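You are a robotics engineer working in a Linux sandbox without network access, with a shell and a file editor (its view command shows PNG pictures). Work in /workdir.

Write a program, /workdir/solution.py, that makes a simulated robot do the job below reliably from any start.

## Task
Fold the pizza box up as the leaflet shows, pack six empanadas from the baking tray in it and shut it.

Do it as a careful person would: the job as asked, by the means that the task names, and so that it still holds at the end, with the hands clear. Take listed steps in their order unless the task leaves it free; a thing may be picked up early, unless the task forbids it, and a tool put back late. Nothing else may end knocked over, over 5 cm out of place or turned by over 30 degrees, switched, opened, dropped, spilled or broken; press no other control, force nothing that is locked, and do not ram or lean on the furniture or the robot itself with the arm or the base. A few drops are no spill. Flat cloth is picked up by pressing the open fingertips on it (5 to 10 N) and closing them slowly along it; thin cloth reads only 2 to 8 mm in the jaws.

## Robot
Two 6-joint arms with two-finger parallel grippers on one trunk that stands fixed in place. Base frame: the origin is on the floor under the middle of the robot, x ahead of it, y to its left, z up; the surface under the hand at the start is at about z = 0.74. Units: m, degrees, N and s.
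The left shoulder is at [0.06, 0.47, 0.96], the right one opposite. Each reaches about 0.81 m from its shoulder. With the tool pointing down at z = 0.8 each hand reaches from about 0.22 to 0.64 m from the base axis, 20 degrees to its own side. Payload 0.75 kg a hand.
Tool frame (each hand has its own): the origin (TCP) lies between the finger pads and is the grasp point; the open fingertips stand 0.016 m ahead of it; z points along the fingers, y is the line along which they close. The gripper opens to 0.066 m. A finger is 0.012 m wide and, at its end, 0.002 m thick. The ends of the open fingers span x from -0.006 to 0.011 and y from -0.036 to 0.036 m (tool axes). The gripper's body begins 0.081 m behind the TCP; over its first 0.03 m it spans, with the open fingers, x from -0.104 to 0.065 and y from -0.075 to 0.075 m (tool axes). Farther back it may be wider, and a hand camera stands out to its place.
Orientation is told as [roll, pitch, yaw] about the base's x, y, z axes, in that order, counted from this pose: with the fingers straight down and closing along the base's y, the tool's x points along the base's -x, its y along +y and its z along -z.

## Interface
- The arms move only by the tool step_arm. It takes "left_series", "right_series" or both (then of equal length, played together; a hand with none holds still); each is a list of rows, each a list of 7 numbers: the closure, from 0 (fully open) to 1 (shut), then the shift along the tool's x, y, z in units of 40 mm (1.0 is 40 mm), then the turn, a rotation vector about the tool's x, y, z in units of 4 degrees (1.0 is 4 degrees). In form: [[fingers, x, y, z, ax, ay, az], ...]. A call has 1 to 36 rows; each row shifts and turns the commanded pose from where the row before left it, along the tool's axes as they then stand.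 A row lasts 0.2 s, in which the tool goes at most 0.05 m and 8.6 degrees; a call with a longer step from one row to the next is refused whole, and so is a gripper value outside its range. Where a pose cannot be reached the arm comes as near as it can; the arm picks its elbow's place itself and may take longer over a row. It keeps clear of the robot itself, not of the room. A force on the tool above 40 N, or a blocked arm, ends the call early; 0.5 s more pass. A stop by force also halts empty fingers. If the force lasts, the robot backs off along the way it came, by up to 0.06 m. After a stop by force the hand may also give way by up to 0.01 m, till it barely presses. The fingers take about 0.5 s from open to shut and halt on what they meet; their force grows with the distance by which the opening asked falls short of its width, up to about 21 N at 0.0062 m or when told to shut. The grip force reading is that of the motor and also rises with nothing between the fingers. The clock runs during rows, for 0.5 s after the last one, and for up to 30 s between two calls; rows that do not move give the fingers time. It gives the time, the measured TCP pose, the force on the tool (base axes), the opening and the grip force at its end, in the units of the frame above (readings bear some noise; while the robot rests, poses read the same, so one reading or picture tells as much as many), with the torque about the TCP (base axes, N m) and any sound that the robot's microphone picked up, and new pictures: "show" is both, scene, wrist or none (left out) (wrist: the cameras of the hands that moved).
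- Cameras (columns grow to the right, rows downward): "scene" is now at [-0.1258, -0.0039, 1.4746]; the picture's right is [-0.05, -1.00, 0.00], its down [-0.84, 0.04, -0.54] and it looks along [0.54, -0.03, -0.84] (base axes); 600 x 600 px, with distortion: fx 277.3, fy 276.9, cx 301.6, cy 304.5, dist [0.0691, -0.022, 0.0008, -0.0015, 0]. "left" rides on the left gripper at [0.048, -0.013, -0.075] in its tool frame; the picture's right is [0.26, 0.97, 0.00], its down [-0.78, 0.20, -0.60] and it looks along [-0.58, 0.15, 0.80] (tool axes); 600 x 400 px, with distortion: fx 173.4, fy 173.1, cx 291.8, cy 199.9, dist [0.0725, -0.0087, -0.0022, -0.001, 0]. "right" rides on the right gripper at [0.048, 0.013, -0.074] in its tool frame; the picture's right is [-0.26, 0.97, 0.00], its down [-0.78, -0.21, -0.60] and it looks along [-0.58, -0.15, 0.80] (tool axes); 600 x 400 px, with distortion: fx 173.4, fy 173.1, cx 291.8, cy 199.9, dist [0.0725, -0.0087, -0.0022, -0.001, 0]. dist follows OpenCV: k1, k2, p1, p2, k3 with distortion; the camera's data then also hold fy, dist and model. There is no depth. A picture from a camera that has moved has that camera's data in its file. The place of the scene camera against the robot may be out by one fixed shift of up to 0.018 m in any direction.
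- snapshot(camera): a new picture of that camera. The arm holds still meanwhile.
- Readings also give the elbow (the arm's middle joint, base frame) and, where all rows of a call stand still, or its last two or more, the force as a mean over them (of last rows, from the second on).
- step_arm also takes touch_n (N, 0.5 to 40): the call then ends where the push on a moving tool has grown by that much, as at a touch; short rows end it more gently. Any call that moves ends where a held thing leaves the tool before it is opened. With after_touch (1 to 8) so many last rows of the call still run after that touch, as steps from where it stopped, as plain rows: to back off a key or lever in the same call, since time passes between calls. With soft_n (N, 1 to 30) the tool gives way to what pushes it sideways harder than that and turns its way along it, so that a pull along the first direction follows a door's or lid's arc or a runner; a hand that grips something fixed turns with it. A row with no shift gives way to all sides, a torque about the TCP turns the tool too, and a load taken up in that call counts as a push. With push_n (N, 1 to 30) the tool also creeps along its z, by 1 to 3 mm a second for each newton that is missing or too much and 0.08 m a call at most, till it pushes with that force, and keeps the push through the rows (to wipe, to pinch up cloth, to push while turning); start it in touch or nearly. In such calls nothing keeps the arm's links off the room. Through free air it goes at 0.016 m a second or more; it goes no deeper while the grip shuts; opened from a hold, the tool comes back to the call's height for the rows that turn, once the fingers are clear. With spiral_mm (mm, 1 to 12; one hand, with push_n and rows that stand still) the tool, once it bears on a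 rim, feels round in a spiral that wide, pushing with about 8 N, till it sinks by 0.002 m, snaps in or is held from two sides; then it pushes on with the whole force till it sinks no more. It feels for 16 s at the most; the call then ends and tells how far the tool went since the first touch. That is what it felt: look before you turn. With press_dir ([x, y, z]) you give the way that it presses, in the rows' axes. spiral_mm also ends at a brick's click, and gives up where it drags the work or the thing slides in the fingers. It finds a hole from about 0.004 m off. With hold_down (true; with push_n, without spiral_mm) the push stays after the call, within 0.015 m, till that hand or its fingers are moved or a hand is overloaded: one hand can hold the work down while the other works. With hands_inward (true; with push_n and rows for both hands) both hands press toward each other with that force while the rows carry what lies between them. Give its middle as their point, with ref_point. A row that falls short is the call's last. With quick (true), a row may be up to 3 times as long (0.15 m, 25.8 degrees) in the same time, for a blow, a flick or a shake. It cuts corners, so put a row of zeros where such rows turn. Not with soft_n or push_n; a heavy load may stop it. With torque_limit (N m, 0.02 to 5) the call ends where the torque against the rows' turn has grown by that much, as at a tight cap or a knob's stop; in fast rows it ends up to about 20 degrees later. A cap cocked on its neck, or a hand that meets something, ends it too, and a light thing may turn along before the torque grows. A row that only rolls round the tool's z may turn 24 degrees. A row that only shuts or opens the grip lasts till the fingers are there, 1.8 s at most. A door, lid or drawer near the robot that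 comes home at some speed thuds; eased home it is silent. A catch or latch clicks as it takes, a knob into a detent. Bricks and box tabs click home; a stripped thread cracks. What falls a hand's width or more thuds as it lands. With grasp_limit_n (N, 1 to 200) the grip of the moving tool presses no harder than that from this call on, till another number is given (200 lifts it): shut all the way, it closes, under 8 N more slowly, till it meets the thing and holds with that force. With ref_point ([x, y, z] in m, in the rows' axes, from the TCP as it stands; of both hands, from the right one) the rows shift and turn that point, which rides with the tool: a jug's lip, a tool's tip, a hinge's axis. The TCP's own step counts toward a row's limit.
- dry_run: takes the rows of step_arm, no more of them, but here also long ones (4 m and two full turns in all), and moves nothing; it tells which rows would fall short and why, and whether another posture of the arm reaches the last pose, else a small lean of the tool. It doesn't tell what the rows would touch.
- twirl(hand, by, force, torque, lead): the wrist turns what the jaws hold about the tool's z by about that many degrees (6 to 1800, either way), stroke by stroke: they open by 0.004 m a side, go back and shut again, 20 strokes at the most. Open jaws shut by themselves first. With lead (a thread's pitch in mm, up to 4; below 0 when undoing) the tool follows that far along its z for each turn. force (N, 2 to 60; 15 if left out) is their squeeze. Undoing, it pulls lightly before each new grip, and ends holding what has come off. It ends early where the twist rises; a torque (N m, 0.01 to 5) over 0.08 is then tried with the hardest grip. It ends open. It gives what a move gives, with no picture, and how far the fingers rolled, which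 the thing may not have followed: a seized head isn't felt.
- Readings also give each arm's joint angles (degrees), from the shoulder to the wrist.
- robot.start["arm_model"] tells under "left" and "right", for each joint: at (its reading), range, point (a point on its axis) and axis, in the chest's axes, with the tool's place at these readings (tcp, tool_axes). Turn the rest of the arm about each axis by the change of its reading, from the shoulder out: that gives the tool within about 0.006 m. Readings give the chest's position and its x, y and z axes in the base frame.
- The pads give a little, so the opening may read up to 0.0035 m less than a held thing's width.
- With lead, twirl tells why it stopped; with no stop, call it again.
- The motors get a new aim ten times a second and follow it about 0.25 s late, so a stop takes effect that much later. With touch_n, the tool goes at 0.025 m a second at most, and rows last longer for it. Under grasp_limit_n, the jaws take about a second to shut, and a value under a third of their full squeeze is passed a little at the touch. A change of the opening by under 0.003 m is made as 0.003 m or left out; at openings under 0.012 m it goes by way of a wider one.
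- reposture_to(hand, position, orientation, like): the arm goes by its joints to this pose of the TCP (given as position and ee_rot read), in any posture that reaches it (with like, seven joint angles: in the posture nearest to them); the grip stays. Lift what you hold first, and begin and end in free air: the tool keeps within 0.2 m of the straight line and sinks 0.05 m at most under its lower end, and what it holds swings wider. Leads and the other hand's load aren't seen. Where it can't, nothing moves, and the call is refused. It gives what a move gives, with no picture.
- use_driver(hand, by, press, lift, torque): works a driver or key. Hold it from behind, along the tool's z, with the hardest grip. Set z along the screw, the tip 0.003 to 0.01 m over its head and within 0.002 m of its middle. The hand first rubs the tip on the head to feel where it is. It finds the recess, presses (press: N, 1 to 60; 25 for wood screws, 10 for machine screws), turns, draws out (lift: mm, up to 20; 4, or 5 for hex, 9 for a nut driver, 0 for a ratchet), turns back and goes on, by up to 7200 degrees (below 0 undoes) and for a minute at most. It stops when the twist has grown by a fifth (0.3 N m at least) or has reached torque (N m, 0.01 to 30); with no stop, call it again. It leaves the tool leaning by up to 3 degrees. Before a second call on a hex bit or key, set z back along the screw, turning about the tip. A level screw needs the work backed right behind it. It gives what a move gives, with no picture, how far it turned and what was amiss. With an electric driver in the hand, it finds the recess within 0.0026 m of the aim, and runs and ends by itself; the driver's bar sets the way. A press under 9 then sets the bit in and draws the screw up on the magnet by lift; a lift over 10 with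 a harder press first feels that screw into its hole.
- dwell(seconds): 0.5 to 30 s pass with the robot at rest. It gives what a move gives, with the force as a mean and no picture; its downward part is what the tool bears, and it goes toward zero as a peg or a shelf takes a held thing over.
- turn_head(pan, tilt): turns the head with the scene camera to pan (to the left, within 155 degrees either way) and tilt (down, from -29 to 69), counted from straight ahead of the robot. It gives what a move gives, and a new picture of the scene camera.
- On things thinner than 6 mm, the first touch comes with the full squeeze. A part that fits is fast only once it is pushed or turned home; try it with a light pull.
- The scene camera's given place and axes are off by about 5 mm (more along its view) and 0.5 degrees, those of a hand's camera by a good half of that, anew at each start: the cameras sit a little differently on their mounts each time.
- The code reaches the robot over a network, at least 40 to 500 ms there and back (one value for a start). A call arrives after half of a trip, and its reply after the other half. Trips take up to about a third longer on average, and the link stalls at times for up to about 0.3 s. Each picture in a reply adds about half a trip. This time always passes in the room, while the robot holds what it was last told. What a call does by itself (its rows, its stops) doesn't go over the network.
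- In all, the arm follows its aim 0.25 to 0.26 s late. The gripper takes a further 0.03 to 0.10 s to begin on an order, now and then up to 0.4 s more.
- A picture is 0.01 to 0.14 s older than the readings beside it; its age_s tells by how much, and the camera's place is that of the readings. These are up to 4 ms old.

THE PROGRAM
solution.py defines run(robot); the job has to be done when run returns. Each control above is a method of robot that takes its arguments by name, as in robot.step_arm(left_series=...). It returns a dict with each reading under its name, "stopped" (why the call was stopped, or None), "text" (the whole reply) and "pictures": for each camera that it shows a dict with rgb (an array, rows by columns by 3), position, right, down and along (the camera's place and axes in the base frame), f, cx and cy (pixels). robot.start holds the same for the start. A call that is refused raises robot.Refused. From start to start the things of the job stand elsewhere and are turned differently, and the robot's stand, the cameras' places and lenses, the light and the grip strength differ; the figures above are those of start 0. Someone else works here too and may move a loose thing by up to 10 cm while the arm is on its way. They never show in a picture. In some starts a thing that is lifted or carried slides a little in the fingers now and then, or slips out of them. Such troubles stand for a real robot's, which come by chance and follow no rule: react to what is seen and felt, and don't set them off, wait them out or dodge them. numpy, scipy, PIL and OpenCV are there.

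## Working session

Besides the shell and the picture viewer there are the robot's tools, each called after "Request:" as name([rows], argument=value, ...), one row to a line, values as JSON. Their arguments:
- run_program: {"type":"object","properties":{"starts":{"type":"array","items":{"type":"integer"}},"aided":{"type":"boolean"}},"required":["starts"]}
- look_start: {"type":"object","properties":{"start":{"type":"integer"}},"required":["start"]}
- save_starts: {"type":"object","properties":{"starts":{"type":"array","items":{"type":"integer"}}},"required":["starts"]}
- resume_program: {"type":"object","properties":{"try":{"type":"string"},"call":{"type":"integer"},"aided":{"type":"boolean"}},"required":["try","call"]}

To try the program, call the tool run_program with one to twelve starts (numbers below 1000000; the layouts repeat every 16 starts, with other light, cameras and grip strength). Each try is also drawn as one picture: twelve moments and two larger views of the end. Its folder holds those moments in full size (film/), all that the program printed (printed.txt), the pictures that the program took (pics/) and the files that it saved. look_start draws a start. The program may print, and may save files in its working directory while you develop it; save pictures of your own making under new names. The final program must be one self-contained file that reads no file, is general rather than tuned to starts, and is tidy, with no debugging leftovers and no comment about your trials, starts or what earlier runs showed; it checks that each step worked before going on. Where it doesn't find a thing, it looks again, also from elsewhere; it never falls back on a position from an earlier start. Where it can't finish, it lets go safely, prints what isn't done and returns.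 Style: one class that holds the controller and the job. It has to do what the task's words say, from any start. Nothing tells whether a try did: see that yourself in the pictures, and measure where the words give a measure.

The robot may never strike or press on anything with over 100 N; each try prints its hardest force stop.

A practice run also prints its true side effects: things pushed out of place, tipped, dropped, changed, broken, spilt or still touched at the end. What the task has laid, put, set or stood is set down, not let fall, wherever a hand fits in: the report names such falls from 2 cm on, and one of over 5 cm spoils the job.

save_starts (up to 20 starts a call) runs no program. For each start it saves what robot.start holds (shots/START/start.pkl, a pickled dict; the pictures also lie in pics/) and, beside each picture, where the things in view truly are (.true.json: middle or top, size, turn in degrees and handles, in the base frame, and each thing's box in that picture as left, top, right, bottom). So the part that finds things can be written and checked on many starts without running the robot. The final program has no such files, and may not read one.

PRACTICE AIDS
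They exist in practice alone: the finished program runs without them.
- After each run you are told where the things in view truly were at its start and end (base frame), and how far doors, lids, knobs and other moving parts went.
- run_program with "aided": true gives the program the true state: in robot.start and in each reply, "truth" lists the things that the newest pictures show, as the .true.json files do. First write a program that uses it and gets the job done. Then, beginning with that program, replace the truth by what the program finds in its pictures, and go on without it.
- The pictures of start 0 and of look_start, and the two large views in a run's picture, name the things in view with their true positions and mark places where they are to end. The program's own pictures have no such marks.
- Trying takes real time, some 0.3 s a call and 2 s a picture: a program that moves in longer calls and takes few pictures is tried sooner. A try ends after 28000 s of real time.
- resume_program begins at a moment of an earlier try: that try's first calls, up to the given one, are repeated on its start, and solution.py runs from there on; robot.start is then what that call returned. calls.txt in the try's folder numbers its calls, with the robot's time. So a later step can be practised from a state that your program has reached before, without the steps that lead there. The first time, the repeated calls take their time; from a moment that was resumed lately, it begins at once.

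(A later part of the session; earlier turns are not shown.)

```bash
cd /workdir && for n in 82 83 89 91 94 109; do echo "--- $n"; sed -n '/== 8/,$p' runs/088_start$n/log.txt | grep -vE '^ *$' | sed -n 2,14p | sed -E 's/ (top|s\+|s-|fe-|fe\+|be\+|be-|inner|w\+|w-)=[0-9]+\[[0-9]+\]//g; s/ 80:w.* 87:w/ .. /' | cut -c1-200; done
```

```text
--- 82
L67 t1408 l0.73 (353 -5 -3.0) e(-2 2 0)
    swung r tip (1 -26 107) err (1 0 2) F (-6 -6 5) w0.0/0 g26
    [91 57 59 91 96 2,2]
L68 t1437 l0.65 (351 -3 -3.1) e(-4 0 -0) back=92[91] lid=56[57] flap=58[59]
    [90 66 59 4,-0] 68:w-1 [90 71 67 4,-0] 72:w-0 [86 78 79 5,-0] 76:w0 [86 82 83 6,-0] .. 0 [87 86 90 5,-0] [87 90 89 5,-0]
L69 t1484 l0.80 (354 -4 -3.0) e(-2 -1 0) back=91[87] lid=87[90] flap=89[89]
== 9 t=1489.9
--- 83
L71 t1381 l0.71 (373 -23 -0.9) e(-1 -2 0)
    swung r tip (1 -26 106) err (1 1 2) F (-6 -6 4) w0.0/0 g26
    [90 57 61 95 94 1,3]
L72 t1409 l0.65 (371 -22 -1.1) e(-3 -2 -0) back=93[90] lid=55[57] flap=59[61]
    [90 65 61 4,2] 68:w-1 [88 72 64 4,2] 72:w-0 [86 79 79 4,2] 76:w0 [86 83 80 4,2] .. 0 [90 85 52 5,1] [90 87 32 5,1]
L73 t1448 l0.62 (372 -23 -1.1) e(-3 -2 -0) back=58[90] lid=47[54] flap=60[50]
L74 t1457 l0.63 (374 -23 -1.1) e(-1 -2 -0) back=58[90] lid=47[54] flap=59[50]
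    swung r tip (2 -28 104) err (2 -1 -0) F (-5 -7 3) w0.0/0 g26
    [83 65 50 94 94 2,5]
L75 t1474 l0.65 (372 -19 -1.3) e(-4 -1 -0) back=85[83] lid=63[66] flap=65[50]
    [85 71 56 3,1] 68:w-1 [85 74 67 3,1] 72:w-0 [86 78 84 4,1] 76:w0 [86 82 85 4,-0] .. 0 [87 89 89 3,1] [88 94 86 3,1]
L76 t1514 l0.78 (372 -20 -1.2) e(-3 -2 -0) back=91[88] lid=90[94] flap=90[86]
== 9 t=1519.2
--- 89
L71 t1400 l0.68 (360 -9 -4.4) e(0 2 -0) lid=2[-2] flap=56[62]
    swung r tip (1 -28 106) err (1 -1 1) F (-6 -7 6) w0.0/0 g24
    [90 57 61 94 95 1,1]
L72 t1429 l0.66 (358 -9 -4.4) e(-2 -1 -0) back=94[90] lid=54[57] flap=60[61]
    [90 66 61 2,1] 68:w-2 [88 74 61 2,1] 72:w-1 [86 80 67 2,-3] 76:w-1 [86 83 74 2,-4] .. 0 [90 86 51 3,-5] [90 88 27 3,-5]
L73 t1470 l0.64 (359 -14 -4.1) e(-1 -1 -0) back=57[90] lid=48[54] flap=59[47]
L74 t1480 l0.66 (361 -13 -4.2) e(0 -0 -0) back=57[90] lid=48[54] flap=59[47]
    swung r tip (1 -28 102) err (1 -1 -3) F (-7 -7 3) w0.0/0 g24
    [84 67 47 93 95 -0,0]
L75 t1498 l0.57 (359 -13 -4.3) e(-2 -0 -0) back=94[84] lid=55[67] flap=59[47]
    [85 73 49 2,0] 68:w-2 [86 76 56 2,-2] 72:w-1 [86 81 71 2,-4] 76:w-1 [86 84 73 3,-6] .. 0 [90 86 50 2,-6] [90 87 29 2,-6]
L76 t1540 l0.66 (359 -19 -4.0) e(-1 -1 -0) back=58[84] lid=48[54] flap=59[46]
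L77 t1549 l0.68 (360 -18 -4.1) e(0 -0 -0) back=57[84] lid=49[54] flap=59[46]
--- 91
L68 t1351 l0.72 (357 -11 -4.2) e(-1 -0 1)
    swung r tip (1 -25 107) err (2 2 3) F (-4 -7 5) w0.0/0 g18
    [90 56 57 96 88 2,1]
L69 t1379 l0.67 (355 -10 -4.2) e(-4 -1 1) back=94[90] lid=54[57] flap=57[57]
FORCED 2
    [90 66 57 4,1] 68:w-2 [86 76 57 4,1] 72:w-0 [86 79 72 6,-1] 76:w0 [86 83 75 6,-1]
L70 t1409 l0.64 (358 -16 -4.6) e(-3 -1 0) back=53[90] lid=44[57] flap=59[58]
L71 t1418 l0.66 (361 -16 -4.7) e(-0 -2 0) back=52[90]
    swung r tip (1 -26 104) err (1 1 -1) F (-7 -8 2) w0.0/0 g18
    [85 64 58 95 88 0,1]
L72 t1436 l0.63 (358 -16 -4.8) e(-3 -0 0) back=91[85] lid=57[65] flap=60[58]
    [85 71 58 3,0] 68:w-1 [85 74 67 3,0] 72:w0 [86 78 84 3,0] 76:w1 [86 81 88 3,0] .. 0 [87 89 89 3,1] [87 93 87 3,1]
L73 t1476 l0.76 (358 -16 -4.8) e(-3 -2 0) back=92[87] lid=89[93] flap=90[87]
--- 94
L69 t1753 l0.74 (362 -2 -4.2) e(-0 -0 1) lid=2[-2] flap=56[62]
    swung r tip (2 -27 106) err (2 -0 2) F (-5 -5 4) w0.0/0 g24
    [91 58 62 94 97 0,2]
L70 t1786 l0.63 (361 1 -4.4) e(-1 1 1) back=92[91] lid=57[58] flap=61[62]
FORCED 1
L71 t1797 l0.67 (362 1 -4.3) e(-0 1 1) back=43[91] lid=32[58] flap=61[62]
L72 t1809 l0.63 (362 2 -4.5) e(-0 2 1) back=43[91] lid=32[58]
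    swung r tip (2 -30 103) err (2 -3 -1) F (-7 -10 3) w0.0/0 g24
    [91 58 62 94 97 0,1]
L73 t1831 l0.63 (360 6 -4.7) e(-2 3 0) back=89[91] lid=60[59] flap=62[62]
    [91 65 62 2,-3] 68:w-2 [90 69 72 2,-3] 72:w-1 [86 78 82 3,-2] 76:w-1 [86 82 87 3,-2] .. 0 [87 87 90 2,-3] [87 90 89 2,-3]
L74 t1890 l0.73 (361 4 -4.8) e(-1 1 0) back=90[87] lid=89[91] flap=90[88]
== 9 t=1896.7
--- 109
L68 t1467 l0.67 (349 -6 -2.9) e(-1 1 0)
    swung r tip (2 -27 105) err (2 0 1) F (-4 -7 5) w0.0/0 g20
    [91 59 60 97 98 1,-2]
L69 t1497 l0.63 (349 -8 -3.0) e(-1 0 0) back=94[91] lid=56[59] flap=59[60]
    [90 67 60 1,-0] 68:w1 [86 76 60 1,-0] 72:w2 [86 81 75 3,-2] 76:w-0 [86 83 78 4,-2] .. 1 [87 86 90 1,-4] [87 91 88 1,-4]
L70 t1543 l0.70 (349 -13 -2.7) e(-1 -1 0) back=91[87] lid=88[91] flap=90[88]
== 9 t=1549.7
```

```bash
cd /workdir; ls; wc -l src/*.py; cat src/g_lid.py
```

```text
__pycache__
bak_078
bak_082
bak_084
bak_086
dev
last.sh
mk.sh
pics
runs
shots
solution.py
src
start0
truthlist.py
  134 src/a_head.py
  309 src/b_see.py
  163 src/c_core.py
   96 src/d_look.py
  222 src/e_fold.py
  178 src/f_walls.py
   95 src/g_lid.py
   61 src/h_pack.py
  161 src/i_job.py
   18 src/z_run.py
 1437 total

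    # ---- the lid
    def on_lid(self, back, lid, r, up=0.0):
        """A place on the lid's middle line, r from its crease and up from it on the inside."""
        p = rot(-X, back) @ (rot(-X, lid) @ [0, -r, up] - Y * 0.0505)
        return self.spot(*p + [0, -0.112, CARD / 2])

    def hoist(self, h):
        """Takes the lid by its flap and raises it, so that the back wall is creased and the lid stays off the table."""
        _, n, _, side, lean = self.hinge('flap', 0)

        def pose(angle, lid, off=0.0):
            R = rot(np.cross(self.box()[1] @ -Y, Z), angle + max(62, self.angle('flap')) - 90)
            return at(self.on_lid(angle - lid, lid, 0.2095) + R @ Z * (0.018 + off),
                      R @ rot(n, np.interp(angle, [45, 75], [0, 18])) @ self.hinge('flap', 0)[4](0))
        now = lambda off=0.0: pose(self.angle('back') + self.angle('lid'), self.angle('lid'), off)
        self.hover(h, lambda: now(0.07))
        self.go(h, now(0.04), jaws=0.04)
        self.settle(h, tries=2)
        self.go(h, now())
        self.settle(h, tries=1)
        self.grip(h, 0)
        self.show('flap', h)
        if self.width(h) > 0.0004:
            # A pull along the lid keeps its crease from giving in place of the back wall's.
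            start, lid = self.angle('back') + self.angle('lid'), self.angle('lid')
            for part in np.split(np.linspace(start + 5, 80, 18), 3):
                pull = rot(np.cross(n, Z), part[-1]) @ -n * np.interp(part[-1], [25, 55], [1, 4])
                self.go(h, *[pose(a, np.interp(a - start, [0, 30], [lid, 13])) for a in part], step=0.012, load=(pull, tip()))
                self.probe(h, 'back', 'lid', 'flap')
                self.show('hoist', h)
            self.go(h, *[pose(a, 0) for a in np.arange(70, 23, -4)], step=0.012)
            self.x[[ANGLE['back'], ANGLE['lid']]] = np.radians([26, 0])
        self.grip(h, 0.04)
        self.go(h, now(0.07))

    def swing(self, h, stop):
        """Carries the lid over on the back of one hand's shut fingers, while the other keeps the box from sliding."""
        brace = lambda y, z: at(self.spot(0, y, z), tool(-Z - self.box()[1] @ Y, self.box()[1] @ Y))
        self.hover(stop, lambda: brace(0.126, 0.11), z=0.88)
        self.go(stop, brace(0.126, 0.03), jaws=0, grasp_limit_n=200)
        self.settle(stop, tries=1)
        self.go(stop, brace(0.116, 0.03))
        R, back, lid = self.hinge('flap', 0)[4](-45), self.angle('back'), self.angle('lid')
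        if back + lid > 70:
            # Once both creases are soft, only a push low on the lid stands the back wall up.
            start = self.on_lid(back, lid, 0.015) - self.box()[1] @ Y * 0.08
            path = [(a, lid, 0.015) for a in np.linspace(back - 10, 90, 8)]
            path += [(90, lid + (60 - lid) * f, 0.015 + 0.085 * f) for f in np.linspace(0.1, 1, 8)]
        else:
            start, angles = self.on_lid(0, 0, 0.26, 0.03), np.r_[np.linspace(back + lid - 3, 125, 29), np.linspace(129, 150, 7)]
            lids = np.maximum(np.clip(0.2 * angles, lid, max(lid, 12)), angles - 90)
            path = zip(angles - lids, lids, np.interp(angles, [110, 140], [0.188, 0.1]))
        self.over(h, at(start, R), 0.95, 0)
        path = [at(self.on_lid(*place, -0.003), R) for place in path]
        self.go(h, path[0])
        self.go(h, *path[1:], step=0.012)
        self.show('swung', h)
        self.probe(stop, 'back', 'lid', 'flap', ('wing', 1), ('wing', -1))
        (p, R), n = self.aim[stop], self.box()[1] @ Y
        self.go(stop, (p + n * 0.04 + Z * 0.01, R), (p + n * 0.08 + Z * 0.12, R))

    def tuck(self, h, other):
        """Lowers the lid with one finger while the second bends the flap in behind the front wall."""
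        _, n, _, side, lean = self.hinge('front', 0)
        top = lambda lid: self.on_lid(90, lid, 0.185, -0.002)

        def pinch(lid, place, load):
            gap = place - top(lid)
            w = np.linalg.norm(gap)
            self.press(h, at(top(lid), lean(np.degrees(np.arcsin(gap[2] / w))), tip(side, w)), jaws=[min(w, WIDE)],
                       step=0.004, rows=3, load=(load, tip(-side, w)))
            self.note('%d:w%.0f' % (lid, (self.width(h) - w) * 1000))
            self.probe(h, 'back', 'lid', 'flap')
        inner, start = tip(side, 0.044), min(52, self.angle('lid') - 4)
        self.go(h, at(top(start) + n * 0.08 + Z * 0.04, lean(-15), inner), at(top(start) + Z * 0.03, lean(-10), inner), jaws=0.044)
        self.settle(h, tries=1)
        self.go(h, at(top(start + 3), lean(-6), inner), at(top(64), lean(-10), inner), step=0.008)
        self.probe(h, 'back', 'lid', 'flap')
        (p, R), Q, T = self.aim[other], self.spot(0, -0.126, 0.02), tool(-Z * 0.866 + n * 0.5, self.box()[1] @ X)
        self.go(other, (p - R[:, 2] * 0.04, R), at(Q - n * 0.03 + Z * 0.1, T), at(Q - n * 0.02, T), at(Q + n * 0.004, T), jaws=0.05)
        for lid, flap, d in ((68, 75, 0.03), (72, 92, 0.028), (76, 97, 0.026), (80, 95, 0.025), (82, 92, 0.022), (84, 88, 0.017)):
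            down = self.box()[1] @ rot(-X, 90 + lid + flap) @ [0, -d, -0.002]
            pinch(lid, self.on_lid(90, lid, 0.2095) + down, n * 3 + Z * 3 * (lid > 79))
        for lid, y in ((86, 0.112), (87, 0.135)):
            pinch(lid, self.spot(0, y, 0.056), Z * 2)
        inner = tip(side, WIDE)
        self.go(h, at(top(89), lean(-12), inner), jaws=[WIDE], step=0.004, load=(Z * 6, inner))
        self.probe(h, 'back', 'lid', 'flap')
        p, R = self.aim[other]
        self.go(other, (p - n * 0.03, R))
        self.rise(other)
        p, R = self.aim[h]
        self.go(h, (p + Z * 0.02, R), step=0.004)
        self.rise(h, 0.9)
```

```bash
cd /workdir; cat src/i_job.py src/z_run.py; cat dev/dbg.py; cat mk.sh
```

```text
    # ---- the job
    def side_walls(self):
        self.crease(('side', -1), 0, 87, (0.412, -0.175))
        self.crease(('side', 1), 0, 87, (0.4, -0.175))

    def front_edge(self):
        self.crease('top', -0.02, 9, (0.37, -0.18))
        self.bring(0.378, -0.113)

    def front_ears(self):
        self.front_edge()
        for s in (1, -1):
            stood = self.x[ANGLE['side', s]]
            self.clamp('right', s)
            self.sweep('left', ('front ear', s), 88)
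            self.release('right')
            self.x[ANGLE['side', s]] = stood

    def steady_front(self, guesses=()):
        self.park('left')
        if guesses:
            self.rise('right')
            self.look('right', guesses=guesses)
        self.bring(0.375, -0.115)
        self.hold('right', -0.02, -0.015, 32)
        self.hover('left', lambda: at(self.front(-0.085, 0.095), self.hinge('front', 0)[4](-25)), guesses)

    def raise_front(self):
        for attempt in range(4):
            if attempt:
                self.park('left')
                self.x[[ANGLE['top'], ANGLE['inner']]] = 0
                self.front_edge()
            self.steady_front()
            self.scoop('left')
            self.look('left', guesses=self.expect('front', 39, 0, 54))
            if self.angle('front') > 20:
                return
        raise GiveUp('the front does not come up')

    def lock_front(self):
        names, clicks = ('front', 'top', 'inner'), self.clicks
        states = [dict(zip(names, s)) for s in [(90, 80, 100), (54, 55, 60), (54, 55, 44), (54, 55, 28), (54, 35, 10),
                                                (54, 20, 35), (54, 10, 5), (42, 55, 44), (42, 35, 10), (42, 5, 8)]]
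        for attempt in range(4):
            if attempt or not self.load['right'][0].any():
                self.steady_front(states)
            if not self.stand('left', 'right'):
                continue
            doubled = self.roll('left', 'right')
            self.park('right')
            self.x[[ANGLE[k] for k in names]] = np.radians(list(states[0 if doubled else 2].values()))
            self.look('left', guesses=states if doubled else states[1:])
            for x in (0, 0.055, -0.055):
                if self.angle('front') > 80 and (x == 0 or self.clicks < clicks + 2):
                    self.seat('left', x)
                    self.look('left', guesses=states)
            if self.angle('front') > 80:
                for name in names + (('side', 1), ('side', -1), ('front ear', 1), ('front ear', -1)):
                    self.x[ANGLE[name]] = np.radians(90)
                return
        raise GiveUp('the front wall does not lock')

    def back_ears(self):
        self.hold('left', 0, 0.05, 30)
        for s in (1, -1):
            self.sweep('right', ('back ear', s), 90)
        self.park('left')

    def lid_flaps(self):
        self.crease(('wing', -1), -0.27, 88, (0.395, -0.05))
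        self.crease(('wing', 1), -0.25, 88, (0.385, -0.04))
        self.crease('flap', 0, 58, (0.365, -0.04))

    def back_wall(self):
        states = [dict(back=back, lid=lid) for back, lid in ((30, 0), (20, 0), (15, 8), (8, 16), (0, 22), (9, 0), (0, 0))]
        for attempt in range(3):
            if attempt and self.angle('back') + self.angle('lid') < 8:
                self.x[[ANGLE['back'], ANGLE['lid']]] = 0
                self.bring(0.375, -0.115)
                self.back_ears()
                self.lid_flaps()
            if self.angle('back') + self.angle('lid') < 8:
                self.bring(0.355, -0.015)
                self.rise('right', 0.88)
                self.go('right', nearest('right', (self.aim['right'][0] - Y * 0.1, self.aim['right'][1])))
            self.hold('left', 0, -0.01, 30)
            self.hoist('right')
            self.rise('left')
            self.x[ANGLE['back']] *= 0.7
            self.look('right', guesses=states)
            if self.angle('back') > 9 and self.angle('back') + self.angle('lid') > 12:
                self.park('right')
                return
        raise GiveUp('the lid does not come up')

    def pack(self):
        h, missed = 'left', []
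        for attempt in range(20):
            self.park(h)
            outside, cover = self.stock(h)
            inside = cover((0, 0), 0.1)
            self.note('stock %d/%.1f' % (len(outside), inside))
            if inside > (4.5 if not self.slots else 5.3 if not outside else 5.9):
                return
            if not outside or not self.slots:
                self.robot.turn_head(pan=(20, -15, 0)[attempt % 3], tilt=55)
                continue
            slot = min(self.slots, key=lambda s: max(cover(s[:2], (0.016, 0.028)), 0.15))
            place, along = min(outside, key=lambda e: np.linalg.norm(e[0] - shoulder(h))
                               + sum(np.linalg.norm(e[0] - p) < 0.02 for p in missed))
            foot = self.take(h, place, along, slot[2])
            if foot is None:
                missed.append(place)
            elif self.put(h, foot, *slot):
                self.slots.remove(slot)
        raise GiveUp('not all six are in the box')

    def shut(self):
        names = 'back', 'lid', 'flap'
        states = [dict(zip(names, s)) for s in [(90, 90, 90), (88, 80, 80), (88, 68, 65), (90, 57, 60), (88, 48, 60), (75, 55, 60),
                                                (60, 48, 60), (50, 40, 60), (35, 25, 60), (18, 0, 60), (5, 20, 60)]]

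        def inspect(*expected):
            self.x[[ANGLE[k] for k in names]] = np.radians(expected)
            self.hover('left', lambda: at(self.front(-0.06, 0.15), self.hinge('front', 0)[4](-25)), states, 0.9, 0.044)
            return self.angle('back') + self.angle('lid')
        for _ in range(3):
            self.swing('right', 'left')
            if inspect(90, 57, 60) > 130 and self.angle('back') > 76:
                self.tuck('left', 'right')
            else:
                p, R = self.aim['right']
                self.go('right', (p - self.box()[1] @ Y * 0.22 + Z * 0.02, R), step=0.012)
            self.park('right')
            done = inspect(90, 90, 90) > 174
            self.park('left')
            if done:
                return
        raise GiveUp('the lid does not stay shut')

    def steps(self):
        return [('find the blank', self.survey), ('fold the side walls up', self.side_walls),
                ('fold the front ears in', self.front_ears), ('fold the front wall up', self.raise_front),
                ('lock the inner wall', self.lock_front), ('fold the back ears in', self.back_ears),
                ('fold the wings and the flap up', self.lid_flaps), ('fold the back wall up', self.back_wall),
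                ('pack the empanadas', self.pack), ('shut the lid', self.shut)]

    def let_go(self):
        """Sets down what is held and takes both hands clear."""
        for h in SIDE:
            try:
                if self.taken and self.taken[0] == h and self.width(h) > 0.015 > self.jaws[h]:
                    self.over(h, self.taken[1], 0.87)
                self.go(h, self.aim[h], rows=2)
                self.grip(h, min(WIDE, self.width(h) + 0.014), grasp_limit_n=200)
                self.park(h)
            except (GiveUp, self.robot.Refused):
                self.reposture(h, np.array([0.33, -0.53 * SIDE[h], 1.0]), DOWN)
        self.taken = None

    def work(self):
        steps, setbacks = self.steps(), 0
        while steps:
            try:
                steps[0][1]()
                steps.pop(0)
            except (GiveUp, self.robot.Refused) as trouble:
                self.let_go()
                setbacks += 1
                if setbacks > 3:
                    print(f'Stopped: {trouble}. Not done: ' + ', '.join(what for what, _ in steps) + '.')
                    return
        print('The box is folded, packed and shut.')


def run(robot):
    Job(robot).work()


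import pickle, json
TRUTH={'front':'front wall','top':'wall top','inner':'inner wall','back':'back wall','lid':'lid','flap':'lid flap'}
for _s,_n in ((1,'left '),(-1,'right ')):
    for _a,_b in (('side','side'),('front ear','front ear'),('back ear','back ear'),('wing','lid wing')): TRUTH[_a,_s]=_n+_b
SHORT={k:(k if isinstance(k,str) else ''.join(w[0] for w in k[0].split())+'+-'[k[1]<0]) for k in TRUTH}
_match=match; LAST={}
def match(*a,**k):
    r=_match(*a,**k); LAST['share']=r[2]; LAST['n']=LAST.get('n',0)+1; return r
class Dev(Job):
    def __init__(s,robot,state=None):
        Job.__init__(s,robot); s.seen={}; s.looks=[]; s.count={}; s.buf=[]; s.gauge=np.zeros(2); s.states={}; s.logf=open('log.txt','w'); s.calls=0
        if state:
            s.casts={k:[0.0]*5 for k in MOUNT}
            for k,v in state.items(): setattr(s,k,np.array(v) if isinstance(v,list) else v)
            for h in SIDE: s.resync(h)
            for h in SIDE: s.reposture(h,s.pose(h)[0]+Z*0.003,s.pose(h)[1])
    def log(s,*a): print(*a,file=s.logf,flush=True)
    def note(s,t): s.buf.append(t)
    def mark(s,name):
        s.states[name]=dict(time=s.now['time'],x=s.x.tolist(),gauge=s.gauge.tolist(),casts={k:[float(c) for c in v] for k,v in s.casts.items()},**{k:np.array(getattr(s,k)).tolist() for k in ('food',) if hasattr(s,k)}); json.dump(s.states,open('states.json','w')); s.log('== %s t=%.1f'%(name,s.now['time']))
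    def play(s,plans,**k):
        ok=Job.play(s,plans,**k)
        ex=[l for l in s.now['text'].split('\n') if not l.startswith(('time','left_','right_','chest','head','stops so far','left joints','right joints'))]
        if ex: s.note('>>%s'%[e[:300] if 'reach' in e else 'slip' if 'left the tool' in e else 'FORCE' if 'passed its' in e else e[:70] for e in ex])
        return ok
    def view(s,name):
        v=Job.view(s,name); s.count[name]=s.count.get(name,0)+1
        for x in s.now.get('truth',[]): s.seen[x['name']]=dict(x,t=s.now['time'])
        s.vs=getattr(s,'vs',[])[-3:]+[dict(name=name,pose=s.read(name) if name in SIDE else None,pic={k:(cv2.imencode('.png',a)[1] if k=='rgb' else a) for k,a in s.now['pictures'][name].items()},truth=s.now.get('truth'))]
        return v
    def ang(s,n): return s.seen.get('pizza box '+TRUTH[n],{'now':0})['now']
    def survey(s):
        Job.survey(s)
        if 'pizza box' in s.seen: s.gauge=s.x[:2]-s.seen['pizza box']['centre'][:2]
        s.log('survey',(s.gauge*1000).round(1),*[np.degrees(s.x[OFFSET[h]]).round(1) for h in SIDE],*[(s.x[MOUNT[h]][:3]*1000).round(1) for h in MOUNT],round(s.x[3]*1000,1),'cast',*['%.2f'%np.median(c) for c in s.casts.values()])
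    def look(s,*hands,guesses=()):
        x0=s.x.copy(); LAST['n']=0; ok=Job.look(s,*hands,guesses=guesses); moved={n for g in guesses for n in g}; b=s.seen.get('pizza box')
        with open('looks.pkl','ab') as f: pickle.dump(dict(time=s.now['time'],x0=x0,x=s.x.copy(),guesses=guesses,views=s.vs[-1-len(hands):],seen=dict(s.seen),gauge=s.gauge),f)
        s.looks.append(0)
        if s.buf: s.log('   ',' '.join(s.buf)); s.buf=[]
        an=' '.join('%s=%.0f'%(SHORT[n],s.angle(n))+('[%.0f]'%s.ang(n) if b else '') for n in ANGLE if n in (moved or {}) or b and abs(s.angle(n)-s.ang(n))>4)
        s.log('L%d t%.0f %s%.2f%s (%.0f %.0f %.1f)'%(len(s.looks)-1,s.now['time'],''.join(h[0] for h in hands),LAST['share'],'*'*(LAST['n']-1),*s.x[:2]*1000,np.degrees(s.x[2])),'e(%.0f %.0f %.0f)'%(*(s.x[:2]-s.gauge-b['centre'][:2])*1000,(np.degrees(s.x[2])-b['yaw'])%360-180) if b else '',an)
        return ok
    def trail(s,h,a,w,P,n,side):
        T=s.point(h,tip(side,s.width(h))); s.note('%d:%.0f/%.0f/%.0f,%.0f'%(a,(s.width(h)-w)*1000,s.now[h+'_grip_force'],s.force(h)[2],np.linalg.norm(s.force(h))))
    def probe(s,h,*names):
        if not PROBE: return
        r=s.robot.snapshot(camera=h); T={x['name']:x for x in r.get('truth',[])}; b=T.get('pizza box')
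        s.note('[%s %s]'%(' '.join('%.0f'%T['pizza box '+TRUTH[n]]['now'] if 'pizza box '+TRUTH[n] in T else '?' for n in names),b and '%.0f,%.0f'%tuple((b['centre'][:2]+s.gauge-s.x[:2])*1000)))
    def spotted(s,p,u):
        E=[t for t in s.now.get('truth',[]) if t['name']=='empanada']
        if E:
            e=min(E,key=lambda e:np.linalg.norm(e['centre'][:2]-p[:2])); d=(p[:2]-e['centre'][:2])*1000
            s.note('emp(%.0f %.0f) d(%.0f %.0f %.0f)'%(*p[:2]*1000,*d,(np.degrees(np.arctan2(u[1],u[0]))-e['yaw']+90)%180-90))
    def show(s,tag,h,side=0):
        t=tip(side,s.width(h)); f=lambda v:'(%s)'%' '.join('%.0f'%x for x in v); c,B=s.box()
        s.log('   ',tag,h[0],'tip',f((s.point(h,t)-c)@B*1000),'err',f((s.point(h,t)-s.aim[h][0]-s.aim[h][1]@t)*1000),'F',f(s.force(h)),'w%.1f/%.0f g%.0f'%(s.width(h)*1000,s.jaws[h]*1000,s.now[h+'_grip_force']),*s.buf); s.buf=[]
    def steps_from(s,a,b=99):
        try:
            for i,(what,step) in list(enumerate(s.steps()))[a:b+1]:
                for k in range(2):
                    try: step(); break
                    except (GiveUp,s.robot.Refused) as e:
                        import traceback
                        s.log('GIVEUP',what,e,*[f.name for f in traceback.extract_tb(e.__traceback__)][1:]); s.let_go()
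                else: return
                s.log('   ',*s.buf); s.buf=[]; s.mark(str(i))
        except Exception as e:
            import traceback; s.log('ERROR',traceback.format_exc()[-900:])
        finally: s.log('   ',*s.buf)
STATE=None; PROBE=True
#!/bin/bash
# usage: mk.sh [test file [run mark]]
cd /workdir; cat src/[a-y]_*.py > solution.py
if [ -z "$1" ]; then sed -i -E '/^ *self\.(show|note|trail|probe|spotted)\(/d' solution.py; cat src/z_run.py >> solution.py; else cat dev/dbg.py >> solution.py
if [ -n "$2" ]; then python3 - "$2" "$3" <<'P'
import json,sys,re,glob,pickle
d=glob.glob('/workdir/runs/%s'%sys.argv[1])[0]; m=sys.argv[2]
if m[0]=='L':
    f=open(d+'/looks.pkl','rb')
    for _ in range(int(m[1:])+1): L=pickle.load(f)
    st=dict(x=L['x'].tolist(),gauge=L['gauge'].tolist()); t=L.get('time',0)
else: st=json.load(open(d+'/states.json'))[m]; t=st.pop('time')
open('/workdir/solution.py','a').write('STATE=%r\n'%st)
print(d,t,[l[:60] for l in open(d+'/calls.txt') if l.split()[1:2]==['%.1f'%t]])
P
fi; cat $1 >> solution.py; fi
python3 -c "import ast;ast.parse(open('/workdir/solution.py').read())"
```

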